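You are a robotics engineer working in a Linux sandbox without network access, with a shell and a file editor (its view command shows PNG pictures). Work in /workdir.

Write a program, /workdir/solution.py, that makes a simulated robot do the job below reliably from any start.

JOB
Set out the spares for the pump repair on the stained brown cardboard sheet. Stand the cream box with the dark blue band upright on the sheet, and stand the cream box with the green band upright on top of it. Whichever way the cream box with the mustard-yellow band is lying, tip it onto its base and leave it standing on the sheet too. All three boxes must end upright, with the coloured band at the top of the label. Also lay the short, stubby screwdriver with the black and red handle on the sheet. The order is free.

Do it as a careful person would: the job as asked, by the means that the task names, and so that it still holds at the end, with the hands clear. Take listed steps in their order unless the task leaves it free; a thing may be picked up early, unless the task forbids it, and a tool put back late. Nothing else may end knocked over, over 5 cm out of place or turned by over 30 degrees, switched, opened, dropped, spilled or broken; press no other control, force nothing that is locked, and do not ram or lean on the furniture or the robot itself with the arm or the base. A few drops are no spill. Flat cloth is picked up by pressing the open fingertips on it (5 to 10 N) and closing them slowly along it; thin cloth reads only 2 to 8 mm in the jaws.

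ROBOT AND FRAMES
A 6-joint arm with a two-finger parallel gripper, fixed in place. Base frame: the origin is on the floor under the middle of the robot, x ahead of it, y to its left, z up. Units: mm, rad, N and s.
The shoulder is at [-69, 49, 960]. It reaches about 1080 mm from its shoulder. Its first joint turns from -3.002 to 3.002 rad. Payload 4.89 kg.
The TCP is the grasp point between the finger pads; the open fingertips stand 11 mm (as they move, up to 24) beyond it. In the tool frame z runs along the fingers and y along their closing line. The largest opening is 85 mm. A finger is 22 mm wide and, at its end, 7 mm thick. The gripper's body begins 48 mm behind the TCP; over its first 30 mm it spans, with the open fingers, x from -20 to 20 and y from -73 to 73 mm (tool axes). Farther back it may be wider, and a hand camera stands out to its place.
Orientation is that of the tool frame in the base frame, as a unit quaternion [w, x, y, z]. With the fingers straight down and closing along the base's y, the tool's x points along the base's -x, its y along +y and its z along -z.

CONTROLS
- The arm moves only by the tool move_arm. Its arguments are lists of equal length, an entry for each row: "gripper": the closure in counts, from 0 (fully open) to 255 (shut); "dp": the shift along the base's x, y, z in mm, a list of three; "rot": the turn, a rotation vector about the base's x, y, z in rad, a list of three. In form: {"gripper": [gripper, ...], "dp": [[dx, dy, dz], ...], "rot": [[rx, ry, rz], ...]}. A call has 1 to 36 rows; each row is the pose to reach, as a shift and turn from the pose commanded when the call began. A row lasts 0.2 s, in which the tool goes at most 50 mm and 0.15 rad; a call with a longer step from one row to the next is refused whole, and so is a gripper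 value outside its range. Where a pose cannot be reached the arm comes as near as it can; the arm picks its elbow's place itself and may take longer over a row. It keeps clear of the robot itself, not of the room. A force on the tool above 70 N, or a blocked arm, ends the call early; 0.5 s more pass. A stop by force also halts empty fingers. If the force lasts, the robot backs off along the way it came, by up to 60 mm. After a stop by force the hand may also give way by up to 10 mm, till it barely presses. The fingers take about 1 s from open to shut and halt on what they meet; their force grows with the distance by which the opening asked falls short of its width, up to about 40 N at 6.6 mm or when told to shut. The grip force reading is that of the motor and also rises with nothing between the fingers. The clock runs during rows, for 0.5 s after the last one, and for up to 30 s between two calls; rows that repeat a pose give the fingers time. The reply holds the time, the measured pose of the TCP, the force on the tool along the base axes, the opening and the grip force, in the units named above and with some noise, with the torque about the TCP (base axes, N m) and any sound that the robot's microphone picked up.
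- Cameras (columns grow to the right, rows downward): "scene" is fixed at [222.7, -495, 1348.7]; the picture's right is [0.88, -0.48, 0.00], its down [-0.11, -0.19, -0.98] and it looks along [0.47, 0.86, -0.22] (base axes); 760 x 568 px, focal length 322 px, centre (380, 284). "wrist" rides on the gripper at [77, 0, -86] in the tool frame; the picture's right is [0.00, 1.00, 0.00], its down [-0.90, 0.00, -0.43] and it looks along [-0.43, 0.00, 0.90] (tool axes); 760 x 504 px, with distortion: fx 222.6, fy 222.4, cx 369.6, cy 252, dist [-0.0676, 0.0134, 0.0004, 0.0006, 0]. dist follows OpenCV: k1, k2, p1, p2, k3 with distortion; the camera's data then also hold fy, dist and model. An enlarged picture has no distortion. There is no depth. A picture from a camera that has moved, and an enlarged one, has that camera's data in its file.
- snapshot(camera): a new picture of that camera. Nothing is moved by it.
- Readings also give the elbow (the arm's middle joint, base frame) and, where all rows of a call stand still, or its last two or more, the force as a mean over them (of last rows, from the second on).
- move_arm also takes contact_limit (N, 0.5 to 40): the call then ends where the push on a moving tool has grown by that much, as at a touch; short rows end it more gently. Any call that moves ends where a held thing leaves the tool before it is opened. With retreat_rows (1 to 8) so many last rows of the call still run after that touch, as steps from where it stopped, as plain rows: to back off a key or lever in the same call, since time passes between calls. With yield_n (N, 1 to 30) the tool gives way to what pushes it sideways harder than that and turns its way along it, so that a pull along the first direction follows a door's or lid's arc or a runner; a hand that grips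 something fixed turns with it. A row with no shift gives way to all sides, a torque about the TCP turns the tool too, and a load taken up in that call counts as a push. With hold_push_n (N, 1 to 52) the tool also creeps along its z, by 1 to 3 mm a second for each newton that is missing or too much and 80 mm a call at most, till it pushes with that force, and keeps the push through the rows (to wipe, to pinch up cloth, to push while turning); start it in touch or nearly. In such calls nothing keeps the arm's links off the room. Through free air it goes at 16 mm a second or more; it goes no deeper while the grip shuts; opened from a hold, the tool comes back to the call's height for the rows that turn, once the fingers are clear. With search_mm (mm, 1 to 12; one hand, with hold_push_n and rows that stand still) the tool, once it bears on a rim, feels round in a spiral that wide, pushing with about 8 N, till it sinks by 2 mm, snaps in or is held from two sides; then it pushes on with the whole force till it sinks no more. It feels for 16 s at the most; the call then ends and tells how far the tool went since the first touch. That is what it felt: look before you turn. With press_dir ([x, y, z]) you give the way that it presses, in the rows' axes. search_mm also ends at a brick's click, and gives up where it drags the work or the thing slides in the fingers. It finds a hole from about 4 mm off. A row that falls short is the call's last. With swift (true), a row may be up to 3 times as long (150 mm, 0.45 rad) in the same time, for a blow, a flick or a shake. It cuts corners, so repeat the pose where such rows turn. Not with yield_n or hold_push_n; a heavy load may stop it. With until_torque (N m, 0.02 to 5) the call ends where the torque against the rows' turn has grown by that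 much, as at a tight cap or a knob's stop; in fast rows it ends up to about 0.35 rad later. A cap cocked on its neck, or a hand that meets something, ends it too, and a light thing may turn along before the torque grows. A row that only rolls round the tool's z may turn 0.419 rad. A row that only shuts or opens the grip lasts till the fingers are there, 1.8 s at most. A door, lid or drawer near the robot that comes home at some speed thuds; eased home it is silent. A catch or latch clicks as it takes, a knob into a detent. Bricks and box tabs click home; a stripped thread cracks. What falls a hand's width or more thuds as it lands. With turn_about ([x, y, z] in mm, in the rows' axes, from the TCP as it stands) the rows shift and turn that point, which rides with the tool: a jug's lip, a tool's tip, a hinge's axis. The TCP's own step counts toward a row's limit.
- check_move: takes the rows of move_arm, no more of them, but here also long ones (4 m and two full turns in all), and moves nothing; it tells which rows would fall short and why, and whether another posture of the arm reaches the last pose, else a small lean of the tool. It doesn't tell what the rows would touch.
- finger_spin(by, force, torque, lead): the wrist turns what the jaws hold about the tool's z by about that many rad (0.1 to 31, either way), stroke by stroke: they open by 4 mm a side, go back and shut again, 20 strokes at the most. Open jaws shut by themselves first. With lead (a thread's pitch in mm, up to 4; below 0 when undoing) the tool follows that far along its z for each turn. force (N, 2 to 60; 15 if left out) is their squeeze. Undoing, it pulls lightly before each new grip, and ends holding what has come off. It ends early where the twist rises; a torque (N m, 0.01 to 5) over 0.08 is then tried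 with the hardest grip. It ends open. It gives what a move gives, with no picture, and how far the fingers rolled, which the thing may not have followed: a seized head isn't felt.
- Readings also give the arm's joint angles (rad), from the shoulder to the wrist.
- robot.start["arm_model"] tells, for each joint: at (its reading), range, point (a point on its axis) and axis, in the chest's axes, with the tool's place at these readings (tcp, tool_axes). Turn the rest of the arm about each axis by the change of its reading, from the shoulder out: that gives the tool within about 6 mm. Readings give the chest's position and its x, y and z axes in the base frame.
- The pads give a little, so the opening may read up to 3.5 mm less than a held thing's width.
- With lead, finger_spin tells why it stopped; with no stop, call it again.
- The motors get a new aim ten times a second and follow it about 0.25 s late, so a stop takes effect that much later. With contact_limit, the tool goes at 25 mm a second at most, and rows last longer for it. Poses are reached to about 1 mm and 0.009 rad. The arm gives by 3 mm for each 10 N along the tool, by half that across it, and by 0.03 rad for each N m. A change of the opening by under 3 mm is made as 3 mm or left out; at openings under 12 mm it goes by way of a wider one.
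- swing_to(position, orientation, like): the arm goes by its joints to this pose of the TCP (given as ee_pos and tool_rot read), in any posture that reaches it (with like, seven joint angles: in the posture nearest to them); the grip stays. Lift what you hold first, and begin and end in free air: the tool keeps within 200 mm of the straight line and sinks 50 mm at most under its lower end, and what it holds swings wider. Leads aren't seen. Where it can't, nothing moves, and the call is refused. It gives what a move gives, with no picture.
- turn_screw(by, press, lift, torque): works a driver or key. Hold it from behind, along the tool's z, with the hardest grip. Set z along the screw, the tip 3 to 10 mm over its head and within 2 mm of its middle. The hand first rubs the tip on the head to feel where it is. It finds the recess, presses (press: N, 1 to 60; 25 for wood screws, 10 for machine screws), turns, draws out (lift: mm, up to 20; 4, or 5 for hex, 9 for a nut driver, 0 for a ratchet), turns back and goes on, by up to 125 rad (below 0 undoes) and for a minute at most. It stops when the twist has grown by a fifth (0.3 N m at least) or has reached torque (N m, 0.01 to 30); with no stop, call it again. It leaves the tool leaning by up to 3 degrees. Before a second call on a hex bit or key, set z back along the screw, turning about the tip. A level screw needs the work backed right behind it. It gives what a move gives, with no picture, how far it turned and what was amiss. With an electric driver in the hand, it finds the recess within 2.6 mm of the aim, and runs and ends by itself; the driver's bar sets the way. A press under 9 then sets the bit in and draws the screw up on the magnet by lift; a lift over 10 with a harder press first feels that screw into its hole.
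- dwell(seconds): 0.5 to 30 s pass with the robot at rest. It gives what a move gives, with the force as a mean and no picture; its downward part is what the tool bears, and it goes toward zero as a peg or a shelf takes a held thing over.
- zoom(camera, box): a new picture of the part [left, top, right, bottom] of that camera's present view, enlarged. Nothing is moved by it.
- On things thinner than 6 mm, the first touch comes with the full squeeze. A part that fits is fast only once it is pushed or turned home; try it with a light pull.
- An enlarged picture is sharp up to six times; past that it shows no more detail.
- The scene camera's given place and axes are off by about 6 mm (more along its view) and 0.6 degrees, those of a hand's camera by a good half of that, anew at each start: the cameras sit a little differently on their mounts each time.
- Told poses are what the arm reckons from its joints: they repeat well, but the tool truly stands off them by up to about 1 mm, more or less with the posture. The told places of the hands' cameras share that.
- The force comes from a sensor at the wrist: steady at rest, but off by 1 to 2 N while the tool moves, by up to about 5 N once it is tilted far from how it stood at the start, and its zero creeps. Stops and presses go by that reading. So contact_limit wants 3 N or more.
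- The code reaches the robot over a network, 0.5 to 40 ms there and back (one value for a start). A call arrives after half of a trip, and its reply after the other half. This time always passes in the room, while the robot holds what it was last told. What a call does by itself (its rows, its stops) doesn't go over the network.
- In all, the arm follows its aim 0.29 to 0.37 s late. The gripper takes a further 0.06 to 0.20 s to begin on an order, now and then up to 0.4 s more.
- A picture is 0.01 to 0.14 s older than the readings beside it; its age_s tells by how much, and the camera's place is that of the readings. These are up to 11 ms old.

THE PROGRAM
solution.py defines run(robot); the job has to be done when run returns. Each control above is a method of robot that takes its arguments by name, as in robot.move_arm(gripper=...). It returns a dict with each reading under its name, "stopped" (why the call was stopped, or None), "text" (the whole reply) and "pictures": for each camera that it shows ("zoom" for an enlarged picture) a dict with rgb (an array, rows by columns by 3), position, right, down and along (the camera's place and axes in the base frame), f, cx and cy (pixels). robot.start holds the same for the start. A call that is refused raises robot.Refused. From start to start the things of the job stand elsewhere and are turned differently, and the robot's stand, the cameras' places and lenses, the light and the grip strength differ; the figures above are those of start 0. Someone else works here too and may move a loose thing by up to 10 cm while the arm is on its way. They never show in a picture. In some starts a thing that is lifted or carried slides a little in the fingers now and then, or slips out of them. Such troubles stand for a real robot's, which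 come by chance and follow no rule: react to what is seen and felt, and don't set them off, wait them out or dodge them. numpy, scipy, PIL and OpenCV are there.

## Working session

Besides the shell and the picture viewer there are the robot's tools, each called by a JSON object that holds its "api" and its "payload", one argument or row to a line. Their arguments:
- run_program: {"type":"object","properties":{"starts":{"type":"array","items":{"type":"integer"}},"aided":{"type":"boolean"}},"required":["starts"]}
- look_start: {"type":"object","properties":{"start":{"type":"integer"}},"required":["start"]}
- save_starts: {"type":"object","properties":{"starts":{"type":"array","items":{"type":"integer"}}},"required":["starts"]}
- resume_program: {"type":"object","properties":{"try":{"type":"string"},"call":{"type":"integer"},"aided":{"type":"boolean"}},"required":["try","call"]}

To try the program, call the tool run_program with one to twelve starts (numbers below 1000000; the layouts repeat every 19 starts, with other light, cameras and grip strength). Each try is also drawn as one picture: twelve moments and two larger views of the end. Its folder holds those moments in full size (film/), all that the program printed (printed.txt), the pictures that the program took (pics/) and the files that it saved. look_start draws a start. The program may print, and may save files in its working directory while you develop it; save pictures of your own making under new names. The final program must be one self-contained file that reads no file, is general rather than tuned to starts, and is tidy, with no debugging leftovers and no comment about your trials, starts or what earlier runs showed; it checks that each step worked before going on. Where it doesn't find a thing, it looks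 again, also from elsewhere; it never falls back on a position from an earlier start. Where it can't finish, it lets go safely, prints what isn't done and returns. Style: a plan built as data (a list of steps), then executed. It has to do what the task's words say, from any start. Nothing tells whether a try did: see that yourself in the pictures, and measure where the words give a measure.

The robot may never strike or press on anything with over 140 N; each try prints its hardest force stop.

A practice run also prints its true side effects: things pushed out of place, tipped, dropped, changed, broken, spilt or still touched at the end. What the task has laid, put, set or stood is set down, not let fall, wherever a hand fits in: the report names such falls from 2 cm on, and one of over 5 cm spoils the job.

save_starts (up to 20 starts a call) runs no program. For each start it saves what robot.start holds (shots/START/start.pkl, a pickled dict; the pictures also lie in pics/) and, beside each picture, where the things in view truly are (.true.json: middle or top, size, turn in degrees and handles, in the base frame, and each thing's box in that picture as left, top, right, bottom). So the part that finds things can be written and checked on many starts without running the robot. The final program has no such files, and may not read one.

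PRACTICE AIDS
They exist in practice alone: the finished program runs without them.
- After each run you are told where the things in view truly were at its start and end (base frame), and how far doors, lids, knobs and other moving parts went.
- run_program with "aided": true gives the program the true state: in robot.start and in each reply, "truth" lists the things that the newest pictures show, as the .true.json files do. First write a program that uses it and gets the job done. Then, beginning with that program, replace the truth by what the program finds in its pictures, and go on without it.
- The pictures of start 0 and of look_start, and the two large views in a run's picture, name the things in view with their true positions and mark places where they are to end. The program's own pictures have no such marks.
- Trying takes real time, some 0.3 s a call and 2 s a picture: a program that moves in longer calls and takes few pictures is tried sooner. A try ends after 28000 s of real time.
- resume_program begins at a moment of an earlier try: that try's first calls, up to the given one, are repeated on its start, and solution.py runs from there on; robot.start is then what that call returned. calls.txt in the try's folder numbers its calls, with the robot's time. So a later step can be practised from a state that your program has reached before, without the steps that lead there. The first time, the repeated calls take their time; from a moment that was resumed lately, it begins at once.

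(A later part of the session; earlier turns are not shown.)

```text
truly, at the end (base frame, mm): gasket set box middle [675.0, 133.0, 821.0], turned -45.0 degrees; oily cardboard sheet middle [681.0, 176.0, 764.0], turned -45.0 degrees; fuel filter box middle [676.0, 134.0, 931.0], turned -45.0 degrees; pump diaphragm box middle [642.0, 297.0, 820.0], turned -45.0 degrees; stubby screwdriver middle [597.0, 197.0, 782.0], turned -44.0 degrees
truly, parts that move: oily pump rocker arm turns from 0 (shut) to 13 (open) degrees: -0 at the start, -0 to -0 on the way, -0 at the end
[675.0, 133.0, 957.0], -45.0, 0), ('pump d', [642.0, 297.0, 820.0], -45.0, 1), ('stubby', [597.0, 197.0, 782.0], -44.0, 1)]
go [675. 133. 972.] | 112.6 [675.2, 133.5, 971.5] F [-0.7, 0.0, -2.0]  M [0.0, -0.1, -0.01] w 67.2 16.9 q [-0.002, 0.363, 0.0, 1.583, 1.943, 1.569, 0.785] None []
go [675. 133. 949.] | 114.3 [675.5, 133.5, 958.6] F [0.1, 0.0, -1.1]  M [-0.02, 0.03, -0.01] w 67.2 17.6 q [-0.002, 0.375, 0.0, 1.6, 1.972, 1.569, 0.784] stopped in row 6: the force on the tool changed by as much as was asked; the commanded pose now lies on the row's line, as far along as the tool got ["stopped in row 6: the force on the tool changed by as much as was asked; the commanded pose now lies on the row's line, as far along as the tool got"]
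go [676. 134. 959.] | 115.1 [675.5, 133.7, 958.8] F [-0.3, 0.0, -1.1] [-0.16, -0.02, -0.98] M [-0.03, -0.05, -0.01] w 67.2 17.1 q [-0.002, 0.375, 0.0, 1.6, 1.972, 1.569, 0.785] None []
   snap 25 [('gasket', [675.0, 133.0, 821.0], -45.0, 1), ('oily c', [681.0, 176.0, 764.0], -45.0, 1), ('fuel f', [676.0, 133.0, 931.0], -45.0, 1), ('pump d', [641.0, 297.0, 820.0], -45.0, 1), ('stubby', [597.0, 197.0, 782.0], -44.0, 1)]
go [676. 134. 959.] | 116.8 [675.5, 133.7, 958.8] F [-0.2, 0.0, -0.2] [-0.19, 0.1, -0.27] M [0.0, -0.01, -0.01] w 85.2 0.0 q [-0.002, 0.375, 0.0, 1.6, 1.972, 1.569, 0.785] None []
go [676. 134. 959.] | 117.7 [675.5, 133.7, 958.8] F [-0.2, 0.1, -0.2] [-0.16, 0.11, -0.05] M [-0.02, -0.02, 0.0] w 85.2 0.0 q [-0.002, 0.375, 0.0, 1.6, 1.972, 1.569, 0.785] None []
go [ 676.  134. 1029.] | 118.7 [675.2, 133.5, 1028.8] F [-0.3, -0.1, -0.2]  M [0.02, -0.02, -0.02] w 85.2 0.0 q [-0.002, 0.321, 0.0, 1.487, 1.806, 1.569, 0.785] None []
   snap 26 [('gasket', [675.0, 133.0, 821.0], -45.0, 1), ('oily c', [681.0, 176.0, 764.0], -45.0, 1), ('fuel f', [676.0, 134.0, 931.0], -45.0, 1), ('pump d', [642.0, 297.0, 820.0], -45.0, 1), ('stubby', [597.0, 197.0, 782.0], -44.0, 1)]
go [ 676.  134. 1100.] | 119.8 [675.1, 133.6, 1100.1] F [0.0, 0.1, -0.6]  M [0.0, 0.02, -0.02] w 85.2 0.1 q [-0.002, 0.297, 0.0, 1.335, 1.63, 1.569, 0.785] None []
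go [ 624.  119. 1100.] | 123.3 [623.7, 118.9, 1100.4] F [0.3, -0.2, 0.1]  M [0.04, 0.06, -0.01] w 85.2 0.0 q [-0.028, 0.166, 0.0, 1.499, 1.663, 1.566, -0.815] None []
   snap 27 [('gasket', [675.0, 133.0, 821.0], -45.0, 1), ('oily c', [681.0, 176.0, 764.0], -45.0, 1), ('fuel f', [676.0, 134.0, 931.0], -45.0, 1), ('pump d', [642.0, 297.0, 820.0], -45.0, 1), ('stubby', [597.0, 197.0, 782.0], -44.0, 1)]

start 5: the program ran to its end; ended at 121 s after 100 calls; force stops 0; side effects: spare broken; spare broken; spare broken; card sheet was pushed out of place; picture: runs/005_start5/film.png
truly, at the start (base frame, mm): gasket set box middle [414.0, 717.0, 925.0], turned -45.0 degrees; oily cardboard sheet middle [681.0, 318.0, 764.0], turned -45.0 degrees; fuel filter box middle [403.0, 728.0, 815.0], turned -45.0 degrees; pump diaphragm box middle [485.0, 646.0, 805.0], turned -47.0 degrees; stubby screwdriver middle [797.0, 514.0, 776.0], turned -3.0 degrees
truly, at the end (base frame, mm): gasket set box middle [719.0, 163.0, 823.0], turned -54.0 degrees; oily cardboard sheet middle [733.0, 203.0, 765.0], turned -57.0 degrees; fuel filter box middle [718.0, 163.0, 933.0], turned -45.0 degrees; pump diaphragm box middle [657.0, 418.0, 815.0], turned -47.0 degrees; stubby screwdriver middle [648.0, 223.0, 783.0], turned -42.0 degrees
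truly, parts that move: oily pump rocker arm turns from 0 (shut) to 13 (open) degrees: -0 at the start, -0 to -0 on the way, -0 at the end; oily pump priming lever turns from 0 (shut) to 16 (open) degrees: -0 at the start, -0 to -0 on the way, -0 at the end
 [718.0, 163.0, 955.0], -45.0, 0), ('pump d', [657.0, 418.0, 815.0], -47.0, 0), ('stubby', [648.0, 224.0, 783.0], -42.0, 22)]
go [719. 163. 972.] | 111.3 [718.2, 163.2, 972.2] F [0.5, 0.1, -1.4]  M [-0.03, 0.07, 0.0] w 59.2 35.3 q [0.044, 0.473, 0.0, 1.421, 1.89, 1.571, 0.827] None []
go [719. 163. 949.] | 112.8 [718.4, 162.8, 962.1] F [-0.2, 0.2, -1.5]  M [-0.03, -0.02, -0.02] w 59.2 35.1 q [0.044, 0.48, 0.0, 1.435, 1.913, 1.571, 0.827] stopped in row 5: the force on the tool changed by as much as was asked; the commanded pose now lies on the row's line, as far along as the tool got ["stopped in row 5: the force on the tool changed by as much as was asked; the commanded pose now lies on the row's line, as far along as the tool got"]
go [718. 163. 962.] | 113.6 [718.5, 162.8, 962.5] F [-0.4, 0.5, -0.6] [-0.48, 0.25, -0.7] M [-0.08, -0.03, -0.02] w 59.2 35.4 q [0.044, 0.48, 0.0, 1.435, 1.913, 1.571, 0.827] None []
   snap 25 [('gasket', [719.0, 163.0, 823.0], -54.0, 1), ('oily c', [733.0, 203.0, 765.0], -57.0, 1), ('fuel f', [719.0, 163.0, 933.0], -45.0, 0), ('pump d', [657.0, 418.0, 815.0], -47.0, 0), ('stubby', [648.0, 223.0, 783.0], -42.0, 22)]
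go [718. 163. 962.] | 115.0 [718.5, 162.8, 962.5] F [-0.4, 0.0, -0.1] [-0.33, 0.14, -0.36] M [-0.01, -0.03, -0.02] w 85.2 0.1 q [0.044, 0.48, 0.0, 1.435, 1.913, 1.571, 0.827] None []
go [718. 163. 962.] | 115.8 [718.5, 162.8, 962.5] F [-0.1, 0.1, -0.4] [-0.3, 0.11, -0.27] M [-0.02, 0.01, -0.02] w 85.2 0.0 q [0.044, 0.48, 0.0, 1.435, 1.913, 1.571, 0.827] None []
go [ 718.  163. 1032.] | 116.9 [718.6, 163.1, 1032.1] F [0.0, -0.1, -0.4]  M [0.03, 0.0, -0.04] w 85.2 0.0 q [0.044, 0.436, 0.0, 1.316, 1.751, 1.571, 0.827] None []
   snap 26 [('gasket', [719.0, 163.0, 823.0], -54.0, 1), ('oily c', [733.0, 203.0, 765.0], -57.0, 1), ('fuel f', [718.0, 163.0, 933.0], -45.0, 1), ('pump d', [657.0, 418.0, 815.0], -47.0, 0), ('stubby', [648.0, 223.0, 783.0], -42.0, 22)]
go [ 718.  163. 1100.] | 117.9 [718.6, 162.9, 1100.1] F [0.1, 0.2, -0.4]  M [-0.01, 0.01, -0.03] w 85.2 0.0 q [0.044, 0.419, 0.0, 1.166, 1.585, 1.571, 0.827] None []
go [ 676.  146. 1100.] | 121.3 [676.6, 146.3, 1100.1] F [0.1, 0.3, 0.0]  M [-0.05, 0.01, 0.01] w 85.2 0.1 q [0.019, 0.305, 0.0, 1.325, 1.63, 1.567, -0.768] None []
   snap 27 [('gasket', [719.0, 163.0, 823.0], -54.0, 1), ('oily c', [733.0, 203.0, 765.0], -57.0, 1), ('fuel f', [718.0, 163.0, 933.0], -45.0, 1), ('pump d', [657.0, 418.0, 815.0], -47.0, 0), ('stubby', [648.0, 223.0, 783.0], -42.0, 22)]

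start 6: the program ran to its end; ended at 138 s after 104 calls; force stops 0; side effects: none; picture: runs/005_start6/film.png
truly, at the start (base frame, mm): gasket set box middle [308.0, 540.0, 925.0], turned -45.0 degrees; oily cardboard sheet middle [575.0, 141.0, 764.0], turned -45.0 degrees; fuel filter box middle [297.0, 552.0, 815.0], turned -45.0 degrees; pump diaphragm box middle [379.0, 469.0, 805.0], turned -47.0 degrees; stubby screwdriver middle [597.0, 490.0, 776.0], turned -111.0 degrees
truly, at the end (base frame, mm): gasket set box middle [568.0, 100.0, 821.0], turned -45.0 degrees; oily cardboard sheet middle [575.0, 141.0, 764.0], turned -45.0 degrees; fuel filter box middle [569.0, 100.0, 931.0], turned -45.0 degrees; pump diaphragm box middle [553.0, 240.0, 820.0], turned -47.0 degrees; stubby screwdriver middle [491.0, 162.0, 782.0], turned -44.0 degrees
truly, parts that move: oily pump rocker arm turns from 0 (shut) to 13 (open) degrees: -0 at the start, -0 to -0 on the way, -0 at the end; oily pump priming lever turns from 0 (shut) to 16 (open) degrees: -0 at the start, -0 to -0 on the way, -0 at the end
01.0, 957.0], -45.0, 0), ('pump d', [553.0, 240.0, 820.0], -47.0, 1), ('stubby', [491.0, 162.0, 782.0], -44.0, 1)]
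go [568. 100. 972.] | 127.8 [567.5, 100.4, 971.7] F [-0.4, -0.1, -1.3]  M [-0.01, -0.05, 0.02] w 66.4 16.8 q [-0.068, 0.108, 0.0, 1.908, 2.018, 1.569, 0.723] None []
go [568. 100. 949.] | 129.4 [567.9, 100.2, 960.0] F [-0.4, -0.1, -1.6]  M [0.01, -0.06, 0.01] w 66.4 17.1 q [-0.068, 0.122, 0.0, 1.925, 2.047, 1.569, 0.723] stopped in row 5: the force on the tool changed by as much as was asked; the commanded pose now lies on the row's line, as far along as the tool got ["stopped in row 5: the force on the tool changed by as much as was asked; the commanded pose now lies on the row's line, as far along as the tool got"]
go [568. 100. 960.] | 130.3 [567.9, 100.3, 960.0] F [-0.4, -0.1, -1.6] [-0.35, -0.03, -1.54] M [0.02, -0.06, 0.01] w 66.4 17.1 q [-0.068, 0.122, 0.0, 1.925, 2.049, 1.569, 0.723] None []
   snap 26 [('gasket', [568.0, 100.0, 821.0], -45.0, 1), ('oily c', [575.0, 141.0, 764.0], -45.0, 1), ('fuel f', [569.0, 100.0, 932.0], -45.0, 0), ('pump d', [553.0, 240.0, 820.0], -47.0, 1), ('stubby', [491.0, 162.0, 782.0], -44.0, 1)]
go [568. 100. 960.] | 131.6 [567.9, 100.4, 960.1] F [-0.3, 0.0, 0.0] [-0.38, 0.01, -0.4] M [0.01, -0.04, 0.02] w 85.3 0.1 q [-0.068, 0.122, 0.0, 1.925, 2.049, 1.569, 0.723] None []
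go [568. 100. 960.] | 132.4 [567.9, 100.4, 960.0] F [-0.3, 0.0, 0.0] [-0.39, 0.0, 0.04] M [-0.01, -0.04, 0.02] w 85.3 0.1 q [-0.068, 0.122, 0.0, 1.925, 2.049, 1.569, 0.723] None []
go [ 568.  100. 1030.] | 133.5 [567.2, 100.5, 1029.9] F [-0.6, -0.1, 0.3]  M [0.01, -0.07, 0.01] w 85.3 0.1 q [-0.068, 0.056, 0.0, 1.806, 1.864, 1.569, 0.723] None []
   snap 27 [('gasket', [568.0, 100.0, 821.0], -45.0, 1), ('oily c', [575.0, 141.0, 764.0], -45.0, 1), ('fuel f', [569.0, 100.0, 931.0], -45.0, 1), ('pump d', [553.0, 240.0, 820.0], -47.0, 1), ('stubby', [491.0, 162.0, 782.0], -44.0, 1)]
go [ 568.  100. 1100.] | 134.6 [567.6, 100.6, 1099.8] F [-0.6, -0.1, -0.3]  M [0.0, -0.09, 0.03] w 85.3 0.0 q [-0.068, 0.023, 0.0, 1.66, 1.684, 1.569, 0.723] None []
go [ 518.   84. 1100.] | 138.1 [517.9, 84.3, 1099.7] F [-0.2, -0.1, 0.2]  M [0.02, -0.04, 0.03] w 85.3 0.0 q [-0.112, -0.106, 0.0, 1.784, 1.681, 1.567, -0.902] None []
   snap 28 [('gasket', [568.0, 100.0, 821.0], -45.0, 1), ('oily c', [575.0, 141.0, 764.0], -45.0, 1), ('fuel f', [569.0, 100.0, 931.0], -45.0, 1), ('pump d', [553.0, 240.0, 820.0], -47.0, 1), ('stubby', [491.0, 162.0, 782.0], -44.0, 1)]

start 7: the program ran to its end; ended at 124 s after 100 calls; force stops 0; side effects: none; picture: runs/005_start7/film.png
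truly, at the start (base frame, mm): gasket set box middle [379.0, 611.0, 925.0], turned -45.0 degrees; oily cardboard sheet middle [645.0, 212.0, 764.0], turned -45.0 degrees; fuel filter box middle [367.0, 622.0, 815.0], turned -45.0 degrees; pump diaphragm box middle [450.0, 540.0, 805.0], turned -47.0 degrees; stubby screwdriver middle [826.0, 445.0, 776.0], turned -173.0 degrees
truly, at the end (base frame, mm): gasket set box middle [637.0, 169.0, 821.0], turned -45.0 degrees; oily cardboard sheet middle [646.0, 212.0, 764.0], turned -45.0 degrees; fuel filter box middle [636.0, 169.0, 931.0], turned -45.0 degrees; pump diaphragm box middle [625.0, 311.0, 820.0], turned -47.0 degrees; stubby screwdriver middle [521.0, 270.0, 781.0], turned 136.0 degrees
truly, parts that move: oily pump rocker arm turns from 0 (shut) to 13 (open) degrees: -0 at the start, -0 to -0 on the way, -0 at the end; oily pump priming lever turns from 0 (shut) to 16 (open) degrees: -0 at the start, -0 to -0 on the way, -0 at the end
('fuel f', [636.0, 169.0, 957.0], -45.0, 0), ('pump d', [625.0, 311.0, 820.0], -47.0, 1), ('stubby', [521.0, 270.0, 781.0], 136.0, 1)]
go [637. 169. 972.] | 113.2 [636.7, 168.7, 972.3] F [-0.3, 0.4, -1.1]  M [-0.05, -0.04, 0.04] w 68.4 19.5 q [0.061, 0.297, 0.0, 1.674, 1.974, 1.574, 0.855] None []
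go [637. 169. 949.] | 114.9 [636.9, 168.8, 958.2] F [0.4, 0.2, -0.7]  M [-0.04, -0.01, 0.0] w 68.4 19.4 q [0.061, 0.309, 0.0, 1.695, 2.009, 1.574, 0.855] stopped in row 6: the force on the tool changed by as much as was asked; the commanded pose now lies on the row's line, as far along as the tool got ["stopped in row 6: the force on the tool changed by as much as was asked; the commanded pose now lies on the row's line, as far along as the tool got"]
go [637. 169. 958.] | 115.8 [636.9, 168.8, 958.7] F [0.0, 0.2, -0.3] [0.01, 0.27, -0.35] M [-0.04, 0.01, 0.0] w 68.4 19.1 q [0.061, 0.309, 0.0, 1.695, 2.007, 1.574, 0.855] None []
   snap 25 [('gasket', [637.0, 169.0, 821.0], -45.0, 1), ('oily c', [646.0, 212.0, 764.0], -45.0, 1), ('fuel f', [636.0, 169.0, 931.0], -45.0, 1), ('pump d', [625.0, 311.0, 820.0], -47.0, 1), ('stubby', [521.0, 270.0, 781.0], 136.0, 1)]
go [637. 169. 958.] | 117.2 [636.9, 168.8, 958.7] F [0.1, 0.3, 0.3] [0.08, 0.22, 0.34] M [-0.04, 0.02, 0.01] w 84.7 0.1 q [0.061, 0.309, 0.0, 1.695, 2.007, 1.574, 0.855] None []
go [637. 169. 958.] | 118.1 [636.9, 168.8, 958.7] F [0.1, 0.2, 0.6] [0.12, 0.22, 0.45] M [-0.03, 0.02, 0.01] w 84.7 0.1 q [0.061, 0.309, 0.0, 1.695, 2.007, 1.574, 0.855] None []
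go [ 637.  169. 1028.] | 119.2 [637.0, 168.8, 1028.9] F [-0.3, 0.6, -0.6]  M [-0.09, -0.05, 0.02] w 84.7 0.0 q [0.061, 0.253, 0.0, 1.578, 1.836, 1.574, 0.855] None []
   snap 26 [('gasket', [637.0, 169.0, 821.0], -45.0, 1), ('oily c', [646.0, 212.0, 764.0], -45.0, 1), ('fuel f', [636.0, 169.0, 931.0], -45.0, 1), ('pump d', [625.0, 311.0, 820.0], -47.0, 1), ('stubby', [521.0, 270.0, 781.0], 136.0, 1)]
go [ 637.  169. 1100.] | 120.3 [636.7, 168.9, 1100.2] F [0.3, 0.0, -0.2]  M [-0.01, 0.05, 0.01] w 84.7 0.0 q [0.061, 0.223, 0.0, 1.429, 1.658, 1.574, 0.855] None []
go [ 589.  155. 1100.] | 123.9 [589.4, 155.5, 1100.2] F [0.4, 0.4, -0.4]  M [-0.03, 0.06, 0.01] w 84.7 0.1 q [0.042, 0.106, 0.0, 1.566, 1.674, 1.573, -0.749] None []
   snap 27 [('gasket', [637.0, 169.0, 821.0], -45.0, 1), ('oily c', [646.0, 212.0, 764.0], -45.0, 1), ('fuel f', [636.0, 169.0, 931.0], -45.0, 1), ('pump d', [625.0, 311.0, 820.0], -47.0, 1), ('stubby', [521.0, 270.0, 781.0], 136.0, 1)]

start 8: the program ran to its end; ended at 124 s after 100 calls; force stops 0; side effects: none; picture: runs/005_start8/film.png
truly, at the start (base frame, mm): gasket set box middle [449.0, 611.0, 925.0], turned -45.0 degrees; oily cardboard sheet middle [716.0, 212.0, 764.0], turned -45.0 degrees; fuel filter box middle [438.0, 622.0, 815.0], turned -45.0 degrees; pump diaphragm box middle [521.0, 540.0, 805.0], turned -47.0 degrees; stubby screwdriver middle [875.0, 471.0, 776.0], turned 144.0 degrees
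truly, at the end (base frame, mm): gasket set box middle [709.0, 169.0, 821.0], turned -45.0 degrees; oily cardboard sheet middle [716.0, 212.0, 764.0], turned -45.0 degrees; fuel filter box middle [708.0, 168.0, 931.0], turned -45.0 degrees; pump diaphragm box middle [695.0, 310.0, 820.0], turned -47.0 degrees; stubby screwdriver middle [595.0, 273.0, 781.0], turned 133.0 degrees
truly, parts that move: oily pump rocker arm turns from 0 (shut) to 13 (open) degrees: -0 at the start, -0 to -0 on the way, -0 at the end; oily pump priming lever turns from 0 (shut) to 16 (open) degrees: -0 at the start, -0 to -0 on the way, -0 at the end
0, 1), ('fuel f', [707.0, 168.0, 942.0], -45.0, 0), ('pump d', [695.0, 310.0, 820.0], -47.0, 1), ('stubby', [595.0, 273.0, 781.0], 133.0, 22)]
go [708. 169. 972.] | 114.3 [707.5, 169.3, 973.7] F [0.3, 0.1, 2.5]  M [0.08, -0.01, -0.01] w 65.3 22.1 q [0.056, 0.45, 0.0, 1.452, 1.902, 1.574, 0.845] None []
go [708. 169. 949.] | 115.3 [707.7, 169.3, 973.5] F [0.2, 0.0, 1.9]  M [0.01, 0.01, 0.0] w 65.3 22.4 q [0.054, 0.45, 0.0, 1.45, 1.901, 1.573, 0.845] stopped in row 3: the force on the tool changed by as much as was asked; the commanded pose now lies on the row's line, as far along as the tool got ["stopped in row 3: the force on the tool changed by as much as was asked; the commanded pose now lies on the row's line, as far along as the tool got"]
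go [708. 169. 974.] | 116.2 [707.7, 169.2, 973.7] F [0.3, 0.1, 1.6] [0.14, -0.06, 1.54] M [0.02, -0.02, 0.01] w 65.3 21.9 q [0.054, 0.45, 0.0, 1.45, 1.901, 1.573, 0.845] None []
   snap 25 [('gasket', [709.0, 169.0, 821.0], -45.0, 1), ('oily c', [716.0, 212.0, 764.0], -45.0, 1), ('fuel f', [708.0, 168.0, 931.0], -45.0, 1), ('pump d', [695.0, 310.0, 820.0], -47.0, 1), ('stubby', [595.0, 273.0, 781.0], 133.0, 22)]
go [708. 169. 974.] | 117.6 [707.5, 169.0, 972.8] F [0.2, 0.0, 0.3] [0.09, -0.13, 0.53] M [-0.02, 0.05, 0.0] w 85.2 0.1 q [0.054, 0.452, 0.0, 1.452, 1.902, 1.573, 0.845] None []
go [708. 169. 974.] | 118.5 [707.5, 169.0, 972.8] F [0.1, -0.3, 0.4] [0.11, -0.13, 0.39] M [0.04, 0.03, 0.01] w 85.2 0.1 q [0.054, 0.45, 0.0, 1.452, 1.902, 1.573, 0.845] None []
go [ 708.  169. 1044.] | 119.6 [707.6, 169.0, 1043.5] F [0.2, -0.3, -0.2]  M [0.02, 0.03, -0.02] w 85.2 0.0 q [0.054, 0.408, 0.0, 1.328, 1.737, 1.573, 0.845] None []
   snap 26 [('gasket', [709.0, 169.0, 821.0], -45.0, 1), ('oily c', [716.0, 212.0, 764.0], -45.0, 1), ('fuel f', [708.0, 168.0, 931.0], -45.0, 1), ('pump d', [695.0, 310.0, 820.0], -47.0, 1), ('stubby', [595.0, 273.0, 781.0], 133.0, 22)]
go [ 708.  169. 1100.] | 120.7 [707.5, 169.1, 1099.6] F [0.4, 0.2, -0.2]  M [-0.02, 0.07, -0.02] w 85.2 0.0 q [0.054, 0.396, 0.0, 1.203, 1.599, 1.573, 0.845] None []
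go [ 659.  155. 1100.] | 124.2 [659.1, 155.1, 1099.4] F [0.2, 0.1, 0.0]  M [0.02, 0.06, -0.01] w 85.2 0.0 q [0.035, 0.269, 0.0, 1.375, 1.644, 1.571, -0.747] None []
   snap 27 [('gasket', [709.0, 169.0, 821.0], -45.0, 1), ('oily c', [716.0, 212.0, 764.0], -45.0, 1), ('fuel f', [708.0, 168.0, 931.0], -45.0, 1), ('pump d', [695.0, 310.0, 820.0], -47.0, 1), ('stubby', [595.0, 273.0, 781.0], 133.0, 22)]

start 9: the program ran to its end; ended at 125 s after 100 calls; force stops 0; side effects: none; picture: runs/005_start9/film.png
truly, at the start (base frame, mm): gasket set box middle [344.0, 717.0, 925.0], turned -45.0 degrees; oily cardboard sheet middle [610.0, 318.0, 764.0], turned -45.0 degrees; fuel filter box middle [332.0, 728.0, 815.0], turned -45.0 degrees; pump diaphragm box middle [415.0, 646.0, 805.0], turned -47.0 degrees; stubby screwdriver middle [564.0, 702.0, 776.0], turned 15.0 degrees
truly, at the end (base frame, mm): gasket set box middle [604.0, 276.0, 821.0], turned -45.0 degrees; oily cardboard sheet middle [611.0, 317.0, 764.0], turned -45.0 degrees; fuel filter box middle [605.0, 276.0, 931.0], turned -45.0 degrees; pump diaphragm box middle [588.0, 417.0, 820.0], turned -47.0 degrees; stubby screwdriver middle [527.0, 337.0, 782.0], turned -46.0 degrees
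truly, parts that move: oily pump rocker arm turns from 0 (shut) to 13 (open) degrees: -0 at the start, -0 to -0 on the way, -0 at the end; oily pump priming lever turns from 0 (shut) to 16 (open) degrees: -0 at the start, -0 to -0 on the way, -0 at the end
', [604.0, 277.0, 957.0], -45.0, 0), ('pump d', [588.0, 417.0, 820.0], -47.0, 1), ('stubby', [527.0, 337.0, 782.0], -46.0, 1)]
go [604. 276. 972.] | 114.2 [604.2, 276.4, 972.6] F [0.0, -0.6, -1.3]  M [0.09, -0.01, 0.0] w 67.3 17.7 q [0.25, 0.319, 0.0, 1.641, 1.96, 1.576, 1.037] None []
go [604. 276. 949.] | 115.9 [604.4, 276.3, 958.6] F [0.1, -0.8, -1.0]  M [0.11, -0.03, -0.02] w 67.3 18.2 q [0.251, 0.332, 0.0, 1.662, 1.995, 1.576, 1.037] stopped in row 6: the force on the tool changed by as much as was asked; the commanded pose now lies on the row's line, as far along as the tool got ["stopped in row 6: the force on the tool changed by as much as was asked; the commanded pose now lies on the row's line, as far along as the tool got"]
go [604. 276. 959.] | 116.8 [604.3, 276.4, 959.5] F [-0.1, -0.6, -0.7] [0.0, -0.54, -0.7] M [0.08, -0.01, -0.02] w 67.3 18.2 q [0.251, 0.332, 0.0, 1.662, 1.991, 1.576, 1.037] None []
   snap 25 [('gasket', [604.0, 276.0, 821.0], -45.0, 1), ('oily c', [611.0, 317.0, 764.0], -45.0, 1), ('fuel f', [605.0, 276.0, 931.0], -45.0, 1), ('pump d', [588.0, 417.0, 820.0], -47.0, 1), ('stubby', [527.0, 337.0, 782.0], -46.0, 1)]
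go [604. 276. 959.] | 118.2 [604.4, 276.4, 959.5] F [0.4, -0.4, 0.3] [-0.03, -0.54, -0.01] M [0.06, 0.05, -0.02] w 84.7 0.0 q [0.251, 0.332, 0.0, 1.662, 1.991, 1.576, 1.037] None []
go [604. 276. 959.] | 119.1 [604.3, 276.4, 959.5] F [0.1, -0.2, 0.0] [0.01, -0.55, 0.17] M [0.04, 0.01, -0.02] w 84.7 0.2 q [0.251, 0.332, 0.0, 1.662, 1.991, 1.576, 1.037] None []
go [ 604.  276. 1029.] | 120.2 [603.5, 275.9, 1029.7] F [-0.1, -0.7, -0.3]  M [0.11, -0.01, -0.03] w 84.7 0.0 q [0.25, 0.274, 0.0, 1.548, 1.822, 1.576, 1.037] None []
   snap 26 [('gasket', [604.0, 276.0, 821.0], -45.0, 1), ('oily c', [611.0, 317.0, 764.0], -45.0, 1), ('fuel f', [605.0, 276.0, 931.0], -45.0, 1), ('pump d', [588.0, 417.0, 820.0], -47.0, 1), ('stubby', [527.0, 337.0, 782.0], -46.0, 1)]
go [ 604.  276. 1100.] | 121.3 [604.0, 276.1, 1100.3] F [-0.3, -0.5, 0.0]  M [0.08, -0.04, -0.03] w 84.7 0.0 q [0.251, 0.248, 0.0, 1.398, 1.646, 1.576, 1.037] None []
go [ 554.  260. 1100.] | 124.8 [553.9, 260.3, 1100.2] F [0.5, -0.3, 0.1]  M [0.05, 0.07, -0.01] w 84.7 0.1 q [0.244, 0.122, 0.0, 1.55, 1.674, 1.573, -0.545] None []
   snap 27 [('gasket', [604.0, 276.0, 821.0], -45.0, 1), ('oily c', [611.0, 317.0, 764.0], -45.0, 1), ('fuel f', [605.0, 276.0, 931.0], -45.0, 1), ('pump d', [588.0, 417.0, 820.0], -47.0, 1), ('stubby', [527.0, 337.0, 782.0], -46.0, 1)]

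start 10: the program ran to its end; ended at 127 s after 100 calls; force stops 0; side effects: spare broken; picture: runs/005_start10/film.png
truly, at the start (base frame, mm): gasket set box middle [414.0, 717.0, 925.0], turned -45.0 degrees; oily cardboard sheet middle [681.0, 318.0, 764.0], turned -45.0 degrees; fuel filter box middle [403.0, 728.0, 815.0], turned -45.0 degrees; pump diaphragm box middle [485.0, 646.0, 805.0], turned -47.0 degrees; stubby screwdriver middle [656.0, 593.0, 776.0], turned -64.0 degrees
truly, at the end (base frame, mm): gasket set box middle [674.0, 275.0, 821.0], turned -45.0 degrees; oily cardboard sheet middle [681.0, 318.0, 764.0], turned -45.0 degrees; fuel filter box middle [674.0, 275.0, 931.0], turned -45.0 degrees; pump diaphragm box middle [662.0, 418.0, 820.0], turned -47.0 degrees; stubby screwdriver middle [596.0, 341.0, 782.0], turned -43.0 degrees
truly, parts that move: oily pump rocker arm turns from 0 (shut) to 13 (open) degrees: -0 at the start, -0 to -0 on the way, -0 at the end; oily pump priming lever turns from 0 (shut) to 16 (open) degrees: -0 at the start, -0 to -0 on the way, -0 at the end
fuel f', [674.0, 275.0, 957.0], -45.0, 0), ('pump d', [662.0, 418.0, 820.0], -47.0, 1), ('stubby', [596.0, 341.0, 782.0], -43.0, 1)]
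go [674. 275. 972.] | 116.2 [673.4, 275.3, 972.3] F [0.6, -0.6, -0.9]  M [0.09, 0.06, 0.01] w 64.4 20.2 q [0.222, 0.461, 0.0, 1.436, 1.89, 1.569, 1.005] None []
go [674. 275. 949.] | 117.8 [673.9, 275.4, 960.1] F [-0.1, -1.4, -0.5]  M [0.2, -0.02, -0.01] w 64.4 20.1 q [0.22, 0.471, 0.0, 1.452, 1.918, 1.569, 1.004] stopped in row 6: the force on the tool changed by as much as was asked; the commanded pose now lies on the row's line, as far along as the tool got ["stopped in row 6: the force on the tool changed by as much as was asked; the commanded pose now lies on the row's line, as far along as the tool got"]
go [674. 275. 960.] | 118.7 [673.9, 275.4, 960.5] F [-0.1, -1.4, -0.6] [-0.06, -1.33, -0.54] M [0.17, -0.02, -0.02] w 64.4 20.1 q [0.22, 0.471, 0.0, 1.452, 1.918, 1.569, 1.005] None []
   snap 25 [('gasket', [674.0, 275.0, 821.0], -45.0, 1), ('oily c', [681.0, 318.0, 764.0], -45.0, 1), ('fuel f', [674.0, 275.0, 932.0], -45.0, 0), ('pump d', [662.0, 418.0, 820.0], -47.0, 1), ('stubby', [596.0, 341.0, 782.0], -43.0, 1)]
go [674. 275. 960.] | 120.2 [673.9, 275.4, 960.5] F [0.0, -1.1, 0.7] [-0.1, -1.28, 0.39] M [0.17, -0.01, -0.02] w 85.1 0.0 q [0.22, 0.471, 0.0, 1.452, 1.918, 1.569, 1.005] None []
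go [674. 275. 960.] | 121.0 [673.9, 275.4, 960.5] F [-0.3, -1.1, 0.7] [-0.12, -1.26, 0.7] M [0.16, -0.05, -0.02] w 85.1 0.0 q [0.22, 0.471, 0.0, 1.452, 1.918, 1.569, 1.005] None []
go [ 674.  275. 1030.] | 122.1 [673.7, 275.3, 1030.4] F [0.0, -0.5, 0.5]  M [0.08, 0.0, -0.02] w 85.1 0.0 q [0.22, 0.426, 0.0, 1.335, 1.756, 1.569, 1.005] None []
   snap 26 [('gasket', [674.0, 275.0, 821.0], -45.0, 1), ('oily c', [681.0, 318.0, 764.0], -45.0, 1), ('fuel f', [674.0, 275.0, 931.0], -45.0, 1), ('pump d', [662.0, 418.0, 820.0], -47.0, 1), ('stubby', [596.0, 341.0, 782.0], -43.0, 1)]
go [ 674.  275. 1100.] | 123.2 [673.9, 275.3, 1100.3] F [0.3, -1.5, 0.0]  M [0.22, 0.05, -0.03] w 85.1 0.1 q [0.222, 0.408, 0.0, 1.182, 1.583, 1.569, 1.005] None []
go [ 624.  261. 1100.] | 126.7 [624.2, 260.9, 1100.1] F [0.3, -1.0, 0.4]  M [0.18, 0.04, 0.0] w 85.1 0.0 q [0.216, 0.276, 0.0, 1.363, 1.639, 1.573, -0.569] None []
   snap 27 [('gasket', [674.0, 275.0, 821.0], -45.0, 1), ('oily c', [681.0, 318.0, 764.0], -45.0, 1), ('fuel f', [674.0, 275.0, 931.0], -45.0, 1), ('pump d', [662.0, 418.0, 820.0], -47.0, 1), ('stubby', [596.0, 341.0, 782.0], -43.0, 1)]

start 11: the program ran to its end; ended at 128 s after 100 calls; force stops 0; side effects: none; picture: runs/005_start11/film.png
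truly, at the start (base frame, mm): gasket set box middle [308.0, 682.0, 925.0], turned -45.0 degrees; oily cardboard sheet middle [575.0, 282.0, 764.0], turned -45.0 degrees; fuel filter box middle [297.0, 693.0, 815.0], turned -45.0 degrees; pump diaphragm box middle [379.0, 611.0, 805.0], turned -47.0 degrees; stubby screwdriver middle [567.0, 610.0, 776.0], turned 66.0 degrees
truly, at the end (base frame, mm): gasket set box middle [567.0, 239.0, 821.0], turned -45.0 degrees; oily cardboard sheet middle [576.0, 282.0, 764.0], turned -45.0 degrees; fuel filter box middle [567.0, 239.0, 931.0], turned -45.0 degrees; pump diaphragm box middle [554.0, 382.0, 820.0], turned -48.0 degrees; stubby screwdriver middle [453.0, 336.0, 781.0], turned 136.0 degrees
truly, parts that move: oily pump rocker arm turns from 0 (shut) to 13 (open) degrees: -0 at the start, -0 to -0 on the way, -0 at the end; oily pump priming lever turns from 0 (shut) to 16 (open) degrees: -0 at the start, -0 to -0 on the way, -0 at the end
, 1), ('fuel f', [566.0, 239.0, 957.0], -45.0, 0), ('pump d', [554.0, 382.0, 820.0], -48.0, 1), ('stubby', [453.0, 336.0, 781.0], 136.0, 1)]
go [567. 239. 972.] | 117.8 [566.8, 239.0, 971.2] F [0.3, 0.0, -1.8]  M [0.0, 0.05, 0.01] w 68.8 15.2 q [0.199, 0.208, 0.0, 1.789, 1.997, 1.573, 0.977] None []
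go [567. 239. 949.] | 119.5 [566.8, 239.1, 958.7] F [0.2, -0.3, -1.7]  M [0.03, 0.03, 0.02] w 68.8 14.9 q [0.199, 0.222, 0.0, 1.81, 2.028, 1.573, 0.977] stopped in row 6: the force on the tool changed by as much as was asked; the commanded pose now lies on the row's line, as far along as the tool got ["stopped in row 6: the force on the tool changed by as much as was asked; the commanded pose now lies on the row's line, as far along as the tool got"]
go [567. 239. 959.] | 120.3 [566.9, 239.2, 958.9] F [0.2, -0.2, -1.6] [0.17, -0.21, -1.57] M [0.01, 0.02, 0.01] w 68.8 15.2 q [0.199, 0.22, 0.0, 1.808, 2.028, 1.573, 0.977] None []
   snap 25 [('gasket', [567.0, 239.0, 821.0], -45.0, 1), ('oily c', [576.0, 282.0, 764.0], -45.0, 1), ('fuel f', [567.0, 239.0, 932.0], -45.0, 1), ('pump d', [554.0, 382.0, 820.0], -48.0, 1), ('stubby', [453.0, 336.0, 781.0], 136.0, 1)]
go [567. 239. 959.] | 121.4 [566.9, 239.2, 958.9] F [0.3, -0.1, 0.0] [0.22, -0.2, -0.31] M [-0.02, 0.03, 0.01] w 85.2 0.1 q [0.199, 0.22, 0.0, 1.808, 2.028, 1.573, 0.977] None []
go [567. 239. 959.] | 122.2 [566.9, 239.2, 958.9] F [0.2, -0.1, 0.1] [0.23, -0.19, 0.0] M [0.0, 0.02, 0.01] w 85.2 0.1 q [0.199, 0.222, 0.0, 1.808, 2.028, 1.573, 0.977] None []
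go [ 567.  239. 1029.] | 123.2 [566.4, 239.1, 1028.3] F [-0.1, -0.1, -0.5]  M [0.0, -0.02, -0.01] w 85.2 0.0 q [0.201, 0.159, 0.0, 1.693, 1.852, 1.573, 0.977] None []
   snap 26 [('gasket', [567.0, 239.0, 821.0], -45.0, 1), ('oily c', [576.0, 282.0, 764.0], -45.0, 1), ('fuel f', [567.0, 239.0, 931.0], -45.0, 1), ('pump d', [554.0, 382.0, 820.0], -48.0, 1), ('stubby', [453.0, 336.0, 781.0], 136.0, 1)]
go [ 567.  239. 1100.] | 124.3 [566.2, 239.0, 1099.6] F [0.2, 0.0, -1.0]  M [-0.02, 0.01, 0.01] w 85.2 0.0 q [0.201, 0.127, 0.0, 1.545, 1.672, 1.573, 0.979] None []
go [ 519.  225. 1100.] | 127.7 [519.0, 225.8, 1100.1] F [0.6, 0.1, 0.1]  M [-0.03, 0.08, -0.01] w 85.2 0.0 q [0.19, 0.007, 0.0, 1.674, 1.686, 1.569, -0.59] None []
   snap 27 [('gasket', [567.0, 239.0, 821.0], -45.0, 1), ('oily c', [576.0, 282.0, 764.0], -45.0, 1), ('fuel f', [567.0, 239.0, 931.0], -45.0, 1), ('pump d', [554.0, 382.0, 820.0], -48.0, 1), ('stubby', [453.0, 336.0, 781.0], 136.0, 1)]

start 12: the program ran to its end; ended at 134 s after 108 calls; force stops 0; side effects: none; picture: runs/005_start12/film.png
truly, at the start (base frame, mm): gasket set box middle [379.0, 682.0, 925.0], turned -45.0 degrees; oily cardboard sheet middle [645.0, 282.0, 764.0], turned -45.0 degrees; fuel filter box middle [367.0, 693.0, 815.0], turned -45.0 degrees; pump diaphragm box middle [450.0, 611.0, 805.0], turned -47.0 degrees; stubby screwdriver middle [720.0, 691.0, 776.0], turned 169.0 degrees
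truly, at the end (base frame, mm): gasket set box middle [639.0, 240.0, 821.0], turned -45.0 degrees; oily cardboard sheet middle [646.0, 283.0, 764.0], turned -45.0 degrees; fuel filter box middle [640.0, 240.0, 931.0], turned -45.0 degrees; pump diaphragm box middle [623.0, 382.0, 820.0], turned -47.0 degrees; stubby screwdriver middle [524.0, 346.0, 781.0], turned 132.0 degrees
truly, parts that move: oily pump rocker arm turns from 0 (shut) to 13 (open) degrees: -0 at the start, -0 to -0 on the way, -0 at the end; oily pump priming lever turns from 0 (shut) to 16 (open) degrees: -0 at the start, -0 to -0 on the way, -0 at the end
 f', [639.0, 240.0, 957.0], -45.0, 0), ('pump d', [623.0, 382.0, 820.0], -47.0, 1), ('stubby', [524.0, 346.0, 781.0], 132.0, 22)]
go [639. 240. 972.] | 123.4 [638.6, 240.0, 971.5] F [-0.7, 0.4, -2.4]  M [-0.05, -0.09, 0.02] w 66.1 18.8 q [0.18, 0.356, 0.0, 1.592, 1.944, 1.576, 0.969] None []
go [639. 240. 949.] | 125.0 [639.3, 240.2, 959.4] F [-0.3, 0.3, -2.6]  M [-0.03, -0.06, 0.0] w 66.1 18.8 q [0.18, 0.37, 0.0, 1.607, 1.974, 1.576, 0.967] stopped in row 5: the force on the tool changed by as much as was asked; the commanded pose now lies on the row's line, as far along as the tool got ["stopped in row 5: the force on the tool changed by as much as was asked; the commanded pose now lies on the row's line, as far along as the tool got"]
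go [639. 240. 959.] | 125.9 [639.3, 240.2, 959.6] F [-0.6, 0.1, -2.8] [-0.49, 0.3, -2.76] M [-0.01, -0.1, 0.0] w 66.1 18.5 q [0.18, 0.368, 0.0, 1.607, 1.974, 1.576, 0.967] None []
   snap 27 [('gasket', [639.0, 240.0, 821.0], -45.0, 1), ('oily c', [646.0, 283.0, 764.0], -45.0, 1), ('fuel f', [640.0, 240.0, 932.0], -45.0, 1), ('pump d', [623.0, 382.0, 820.0], -47.0, 1), ('stubby', [524.0, 346.0, 781.0], 132.0, 22)]
go [639. 240. 959.] | 127.1 [638.2, 240.2, 959.6] F [-0.6, -0.1, -0.6] [-0.38, 0.16, -1.18] M [0.01, -0.07, 0.01] w 85.1 0.0 q [0.18, 0.367, 0.0, 1.609, 1.974, 1.576, 0.969] None []
go [639. 240. 959.] | 128.0 [638.2, 240.2, 959.6] F [-0.5, 0.0, -0.5] [-0.42, 0.1, -0.67] M [0.0, -0.03, 0.01] w 85.1 0.3 q [0.18, 0.367, 0.0, 1.609, 1.974, 1.576, 0.969] None []
go [ 639.  240. 1029.] | 129.0 [638.5, 240.4, 1028.9] F [-0.8, 0.0, -1.2]  M [-0.02, -0.11, 0.0] w 85.1 0.0 q [0.18, 0.316, 0.0, 1.494, 1.808, 1.576, 0.969] None []
   snap 28 [('gasket', [639.0, 240.0, 821.0], -45.0, 1), ('oily c', [646.0, 283.0, 764.0], -45.0, 1), ('fuel f', [640.0, 240.0, 931.0], -45.0, 1), ('pump d', [623.0, 382.0, 820.0], -47.0, 1), ('stubby', [524.0, 346.0, 781.0], 132.0, 22)]
go [ 639.  240. 1100.] | 130.1 [638.0, 240.0, 1099.7] F [-0.6, 0.5, -1.6]  M [-0.09, -0.08, -0.01] w 85.1 0.0 q [0.18, 0.29, 0.0, 1.346, 1.634, 1.576, 0.969] None []
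go [ 589.  226. 1100.] | 133.5 [589.1, 225.9, 1099.6] F [-0.4, 0.5, -1.2]  M [-0.05, -0.05, 0.0] w 85.1 0.0 q [0.168, 0.162, 0.0, 1.504, 1.669, 1.567, -0.62] None []
   snap 29 [('gasket', [639.0, 240.0, 821.0], -45.0, 1), ('oily c', [646.0, 283.0, 764.0], -45.0, 1), ('fuel f', [640.0, 240.0, 931.0], -45.0, 1), ('pump d', [623.0, 382.0, 820.0], -47.0, 1), ('stubby', [524.0, 346.0, 781.0], 132.0, 22)]
```

```bash
cd /workdir; cat > dev/an1.py <<'EOF'
import pickle,re,numpy as np
for s in range(1,13):
    d=f'runs/005_start{s}'; L=pickle.load(open(d+'/log.pkl','rb')); txt=open(d+'/printed.txt').read()
    grips=[]; 
    for m in re.finditer(r' w (\d+\.\d) (\d+\.\d)',txt):
        w,f=float(m[1]),float(m[2])
        if f>5 and (not grips or grips[-1][2]): grips.append([w,f,False])
        if f<2 and grips: grips[-1][2]=True
    print('==',s,re.search('ASKED (\d+)',txt)[1],[g[:2] for g in grips], 'left' if 'left the tool' in txt else '', set(re.findall(r"'(the [^']*leant[^']*|sound[^']*|heard[^']*)'",txt)))
    prev={}; prel={}
    for i,e in enumerate(L):
        for t in e['truth']:
            n=t['name'][:6]
            if 'yaw' not in t: continue
            c=np.array(t['centre']); held=e['tag'].startswith('held') and np.linalg.norm(c-e['p'])<70
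            if held:
                from scipy.spatial.transform import Rotation as Rot
                q=e['q']; R=Rot.from_quat([*q[1:],q[0]]).as_matrix(); rel=R.T@(c-e['p'])
                if n in prel and np.linalg.norm(rel-prel[n])>3: print('   slide',i,n,prel[n].round(),rel.round(),t['tilt'])
                prel[n]=rel
            elif n in prev and np.linalg.norm(c-prev[n][0])>5 and not prev[n][1]: print('   moved',i,e['tag'],n,prev[n][0],c,prev[n][2],t['yaw'],t['tilt'])
            prev[n]=(c,held,t['yaw'])
EOF
python3 dev/an1.py 2>&1 | grep -v Warn; grep -n -B3 -A3 'left the tool' runs/005_start3/printed.txt | cut -c1-330 | sed 's/ q \[[^]]*\]//'
```

```text
  print('==',s,re.search('ASKED (\d+)',txt)[1],[g[:2] for g in grips], 'left' if 'left the tool' in txt else '', set(re.findall(r"'(the [^']*leant[^']*|sound[^']*|heard[^']*)'",txt)))
== 1 62 [[65.5, 15.9], [66.5, 20.0], [35.5, 27.1], [66.5, 20.6]] left {'heard: thud'}
== 2 62 [[66.0, 14.6], [68.5, 23.2], [35.6, 20.0], [67.9, 22.8]]  set()
   slide 6 gasket [ 0. -1. 28.] [-0. -0. 38.] 0
== 3 62 [[68.4, 14.1], [68.9, 20.9], [35.3, 19.9], [30.0, 7.8]] left set()
   slide 6 gasket [ 0. -0. 27.] [ 0.  1. 31.] 0
   slide 12 pump d [ 8. -0. 35.] [ 5. -0. 38.] 3
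   moved 17 hover driver stubby [664. 678. 776.] [703. 689. 776.] 40.0 43.0 0
   moved 18 hover driver stubby [703. 689. 776.] [719. 694. 776.] 43.0 45.0 0
   slide 23 stubby [-24.   1.  15.] [-17.  -2.  40.] 21
   moved 26 held fuel filter box fuel f [403. 658. 815.] [405. 653. 814.] -45.0 -45.0 0
== 4 62 [[68.0, 17.4], [71.2, 24.3], [36.0, 25.9], [67.2, 17.2]]  set()
   slide 11 pump d [ 8.  1. 31.] [-25.   0.  57.] 90
   slide 12 pump d [-25.   0.  57.] [ 4. -0. 60.] 37
== 5 0 [[50.8, 36.9], [64.8, 35.9], [35.5, 35.6], [59.7, 38.3]]  {'heard: crack'}
   slide 11 pump d [ 8. -0. 33.] [ 8. -0. 39.] 90
   moved 13 held yellow gasket [674. 276. 821.] [717. 166. 823.] -45.0 -55.0 1
   moved 13 held yellow oily c [681. 318. 764.] [732. 204. 765.] -45.0 -57.0 1
   moved 13 held yellow pump d [514. 615. 815.] [657. 418. 815.] -47.0 -47.0 0
== 6 64 [[65.9, 13.2], [65.7, 11.8], [35.6, 33.3], [66.8, 17.4]]  set()
   moved 9 hover yellow pump d [379. 469. 805.] [359. 420. 805.] -47.0 -127.0 90
== 7 60 [[67.3, 16.6], [68.8, 17.4], [35.3, 20.6], [68.4, 19.4]]  set()
== 8 62 [[64.7, 15.0], [64.7, 19.6], [35.2, 36.4], [65.3, 21.8]]  set()
   slide 24 fuel f [ 0.  0. 28.] [-1. -1. 43.] 0
== 9 64 [[66.5, 11.9], [66.5, 14.2], [36.1, 30.2], [67.3, 18.0]]  set()
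== 10 0 [[65.5, 20.7], [67.7, 21.1], [35.5, 20.9], [64.8, 21.2]]  {'heard: crack'}
   slide 11 pump d [ 7.  0. 34.] [ 7.  2. 37.] 90
== 11 64 [[68.5, 15.3], [69.8, 16.9], [35.6, 25.4], [68.8, 15.5]]  set()
   slide 6 gasket [-1. -0. 27.] [-1. -0. 31.] 0
== 12 60 [[66.4, 19.6], [65.5, 18.1], [35.6, 29.7], [66.1, 19.0]]  set()
   moved 9 hover yellow pump d [450. 611. 805.] [396. 555. 805.] -47.0 45.0 90
   moved 10 hover yellow pump d [396. 555. 805.] [390. 549. 805.] 45.0 -60.0 90
91-go [403. 659. 880.] | 111.0 [402.9, 659.0, 886.4] F [-1.1, 1.1, 12.9] [-0.8, 0.91, 9.85] M [0.01, 0.16, -0.03] w 64.1 4.1 None []
92-go [403. 659. 880.] | 111.9 [402.9, 659.0, 886.4] F [-1.1, 0.9, 12.8] [-1.27, 1.21, 12.95] M [0.03, 0.15, -0.03] w 64.1 4.1 None []
93-   snap 26 [('gasket', [672.0, 207.0, 821.0], -45.0, 1), ('oily c', [679.0, 249.0, 764.0], -45.0, 1), ('fuel f', [405.0, 653.0, 814.0], -45.0, 0), ('pump d', [660.0, 344.0, 820.0], -48.0, 1), ('stubby', [566.0, 303.0, 781.0], 131.0, 22)]
94:go [403. 659. 905.] | 112.8 [402.7, 658.4, 903.9] F [0.3, 0.3, -0.8]  M [-0.05, 0.03, -0.02] w 62.4 0.0 stopped in row 2: the held thing left the tool; the commanded pose is now the measured one ['stopped in row 2: the held thing left the tool; the commanded pose is now the m
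95-go [403. 658. 904.] | 113.7 [402.7, 658.5, 904.1] F [0.2, 0.2, -1.0] [0.17, 0.05, -0.8] M [-0.04, 0.03, -0.02] w 62.4 0.0 None []
96-   snap 27 [('gasket', [672.0, 207.0, 821.0], -45.0, 1), ('oily c', [679.0, 249.0, 764.0], -45.0, 1), ('fuel f', [405.0, 652.0, 815.0], -45.0, 0), ('pump d', [660.0, 344.0, 820.0], -48.0, 1), ('stubby', [566.0, 303.0, 781.0], 131.0, 22)]
97-go [403. 658. 985.] | 115.0 [402.5, 658.3, 984.6] F [-0.4, -0.5, -0.5]  M [0.06, -0.06, -0.01] w 62.4 0.1 None []
```

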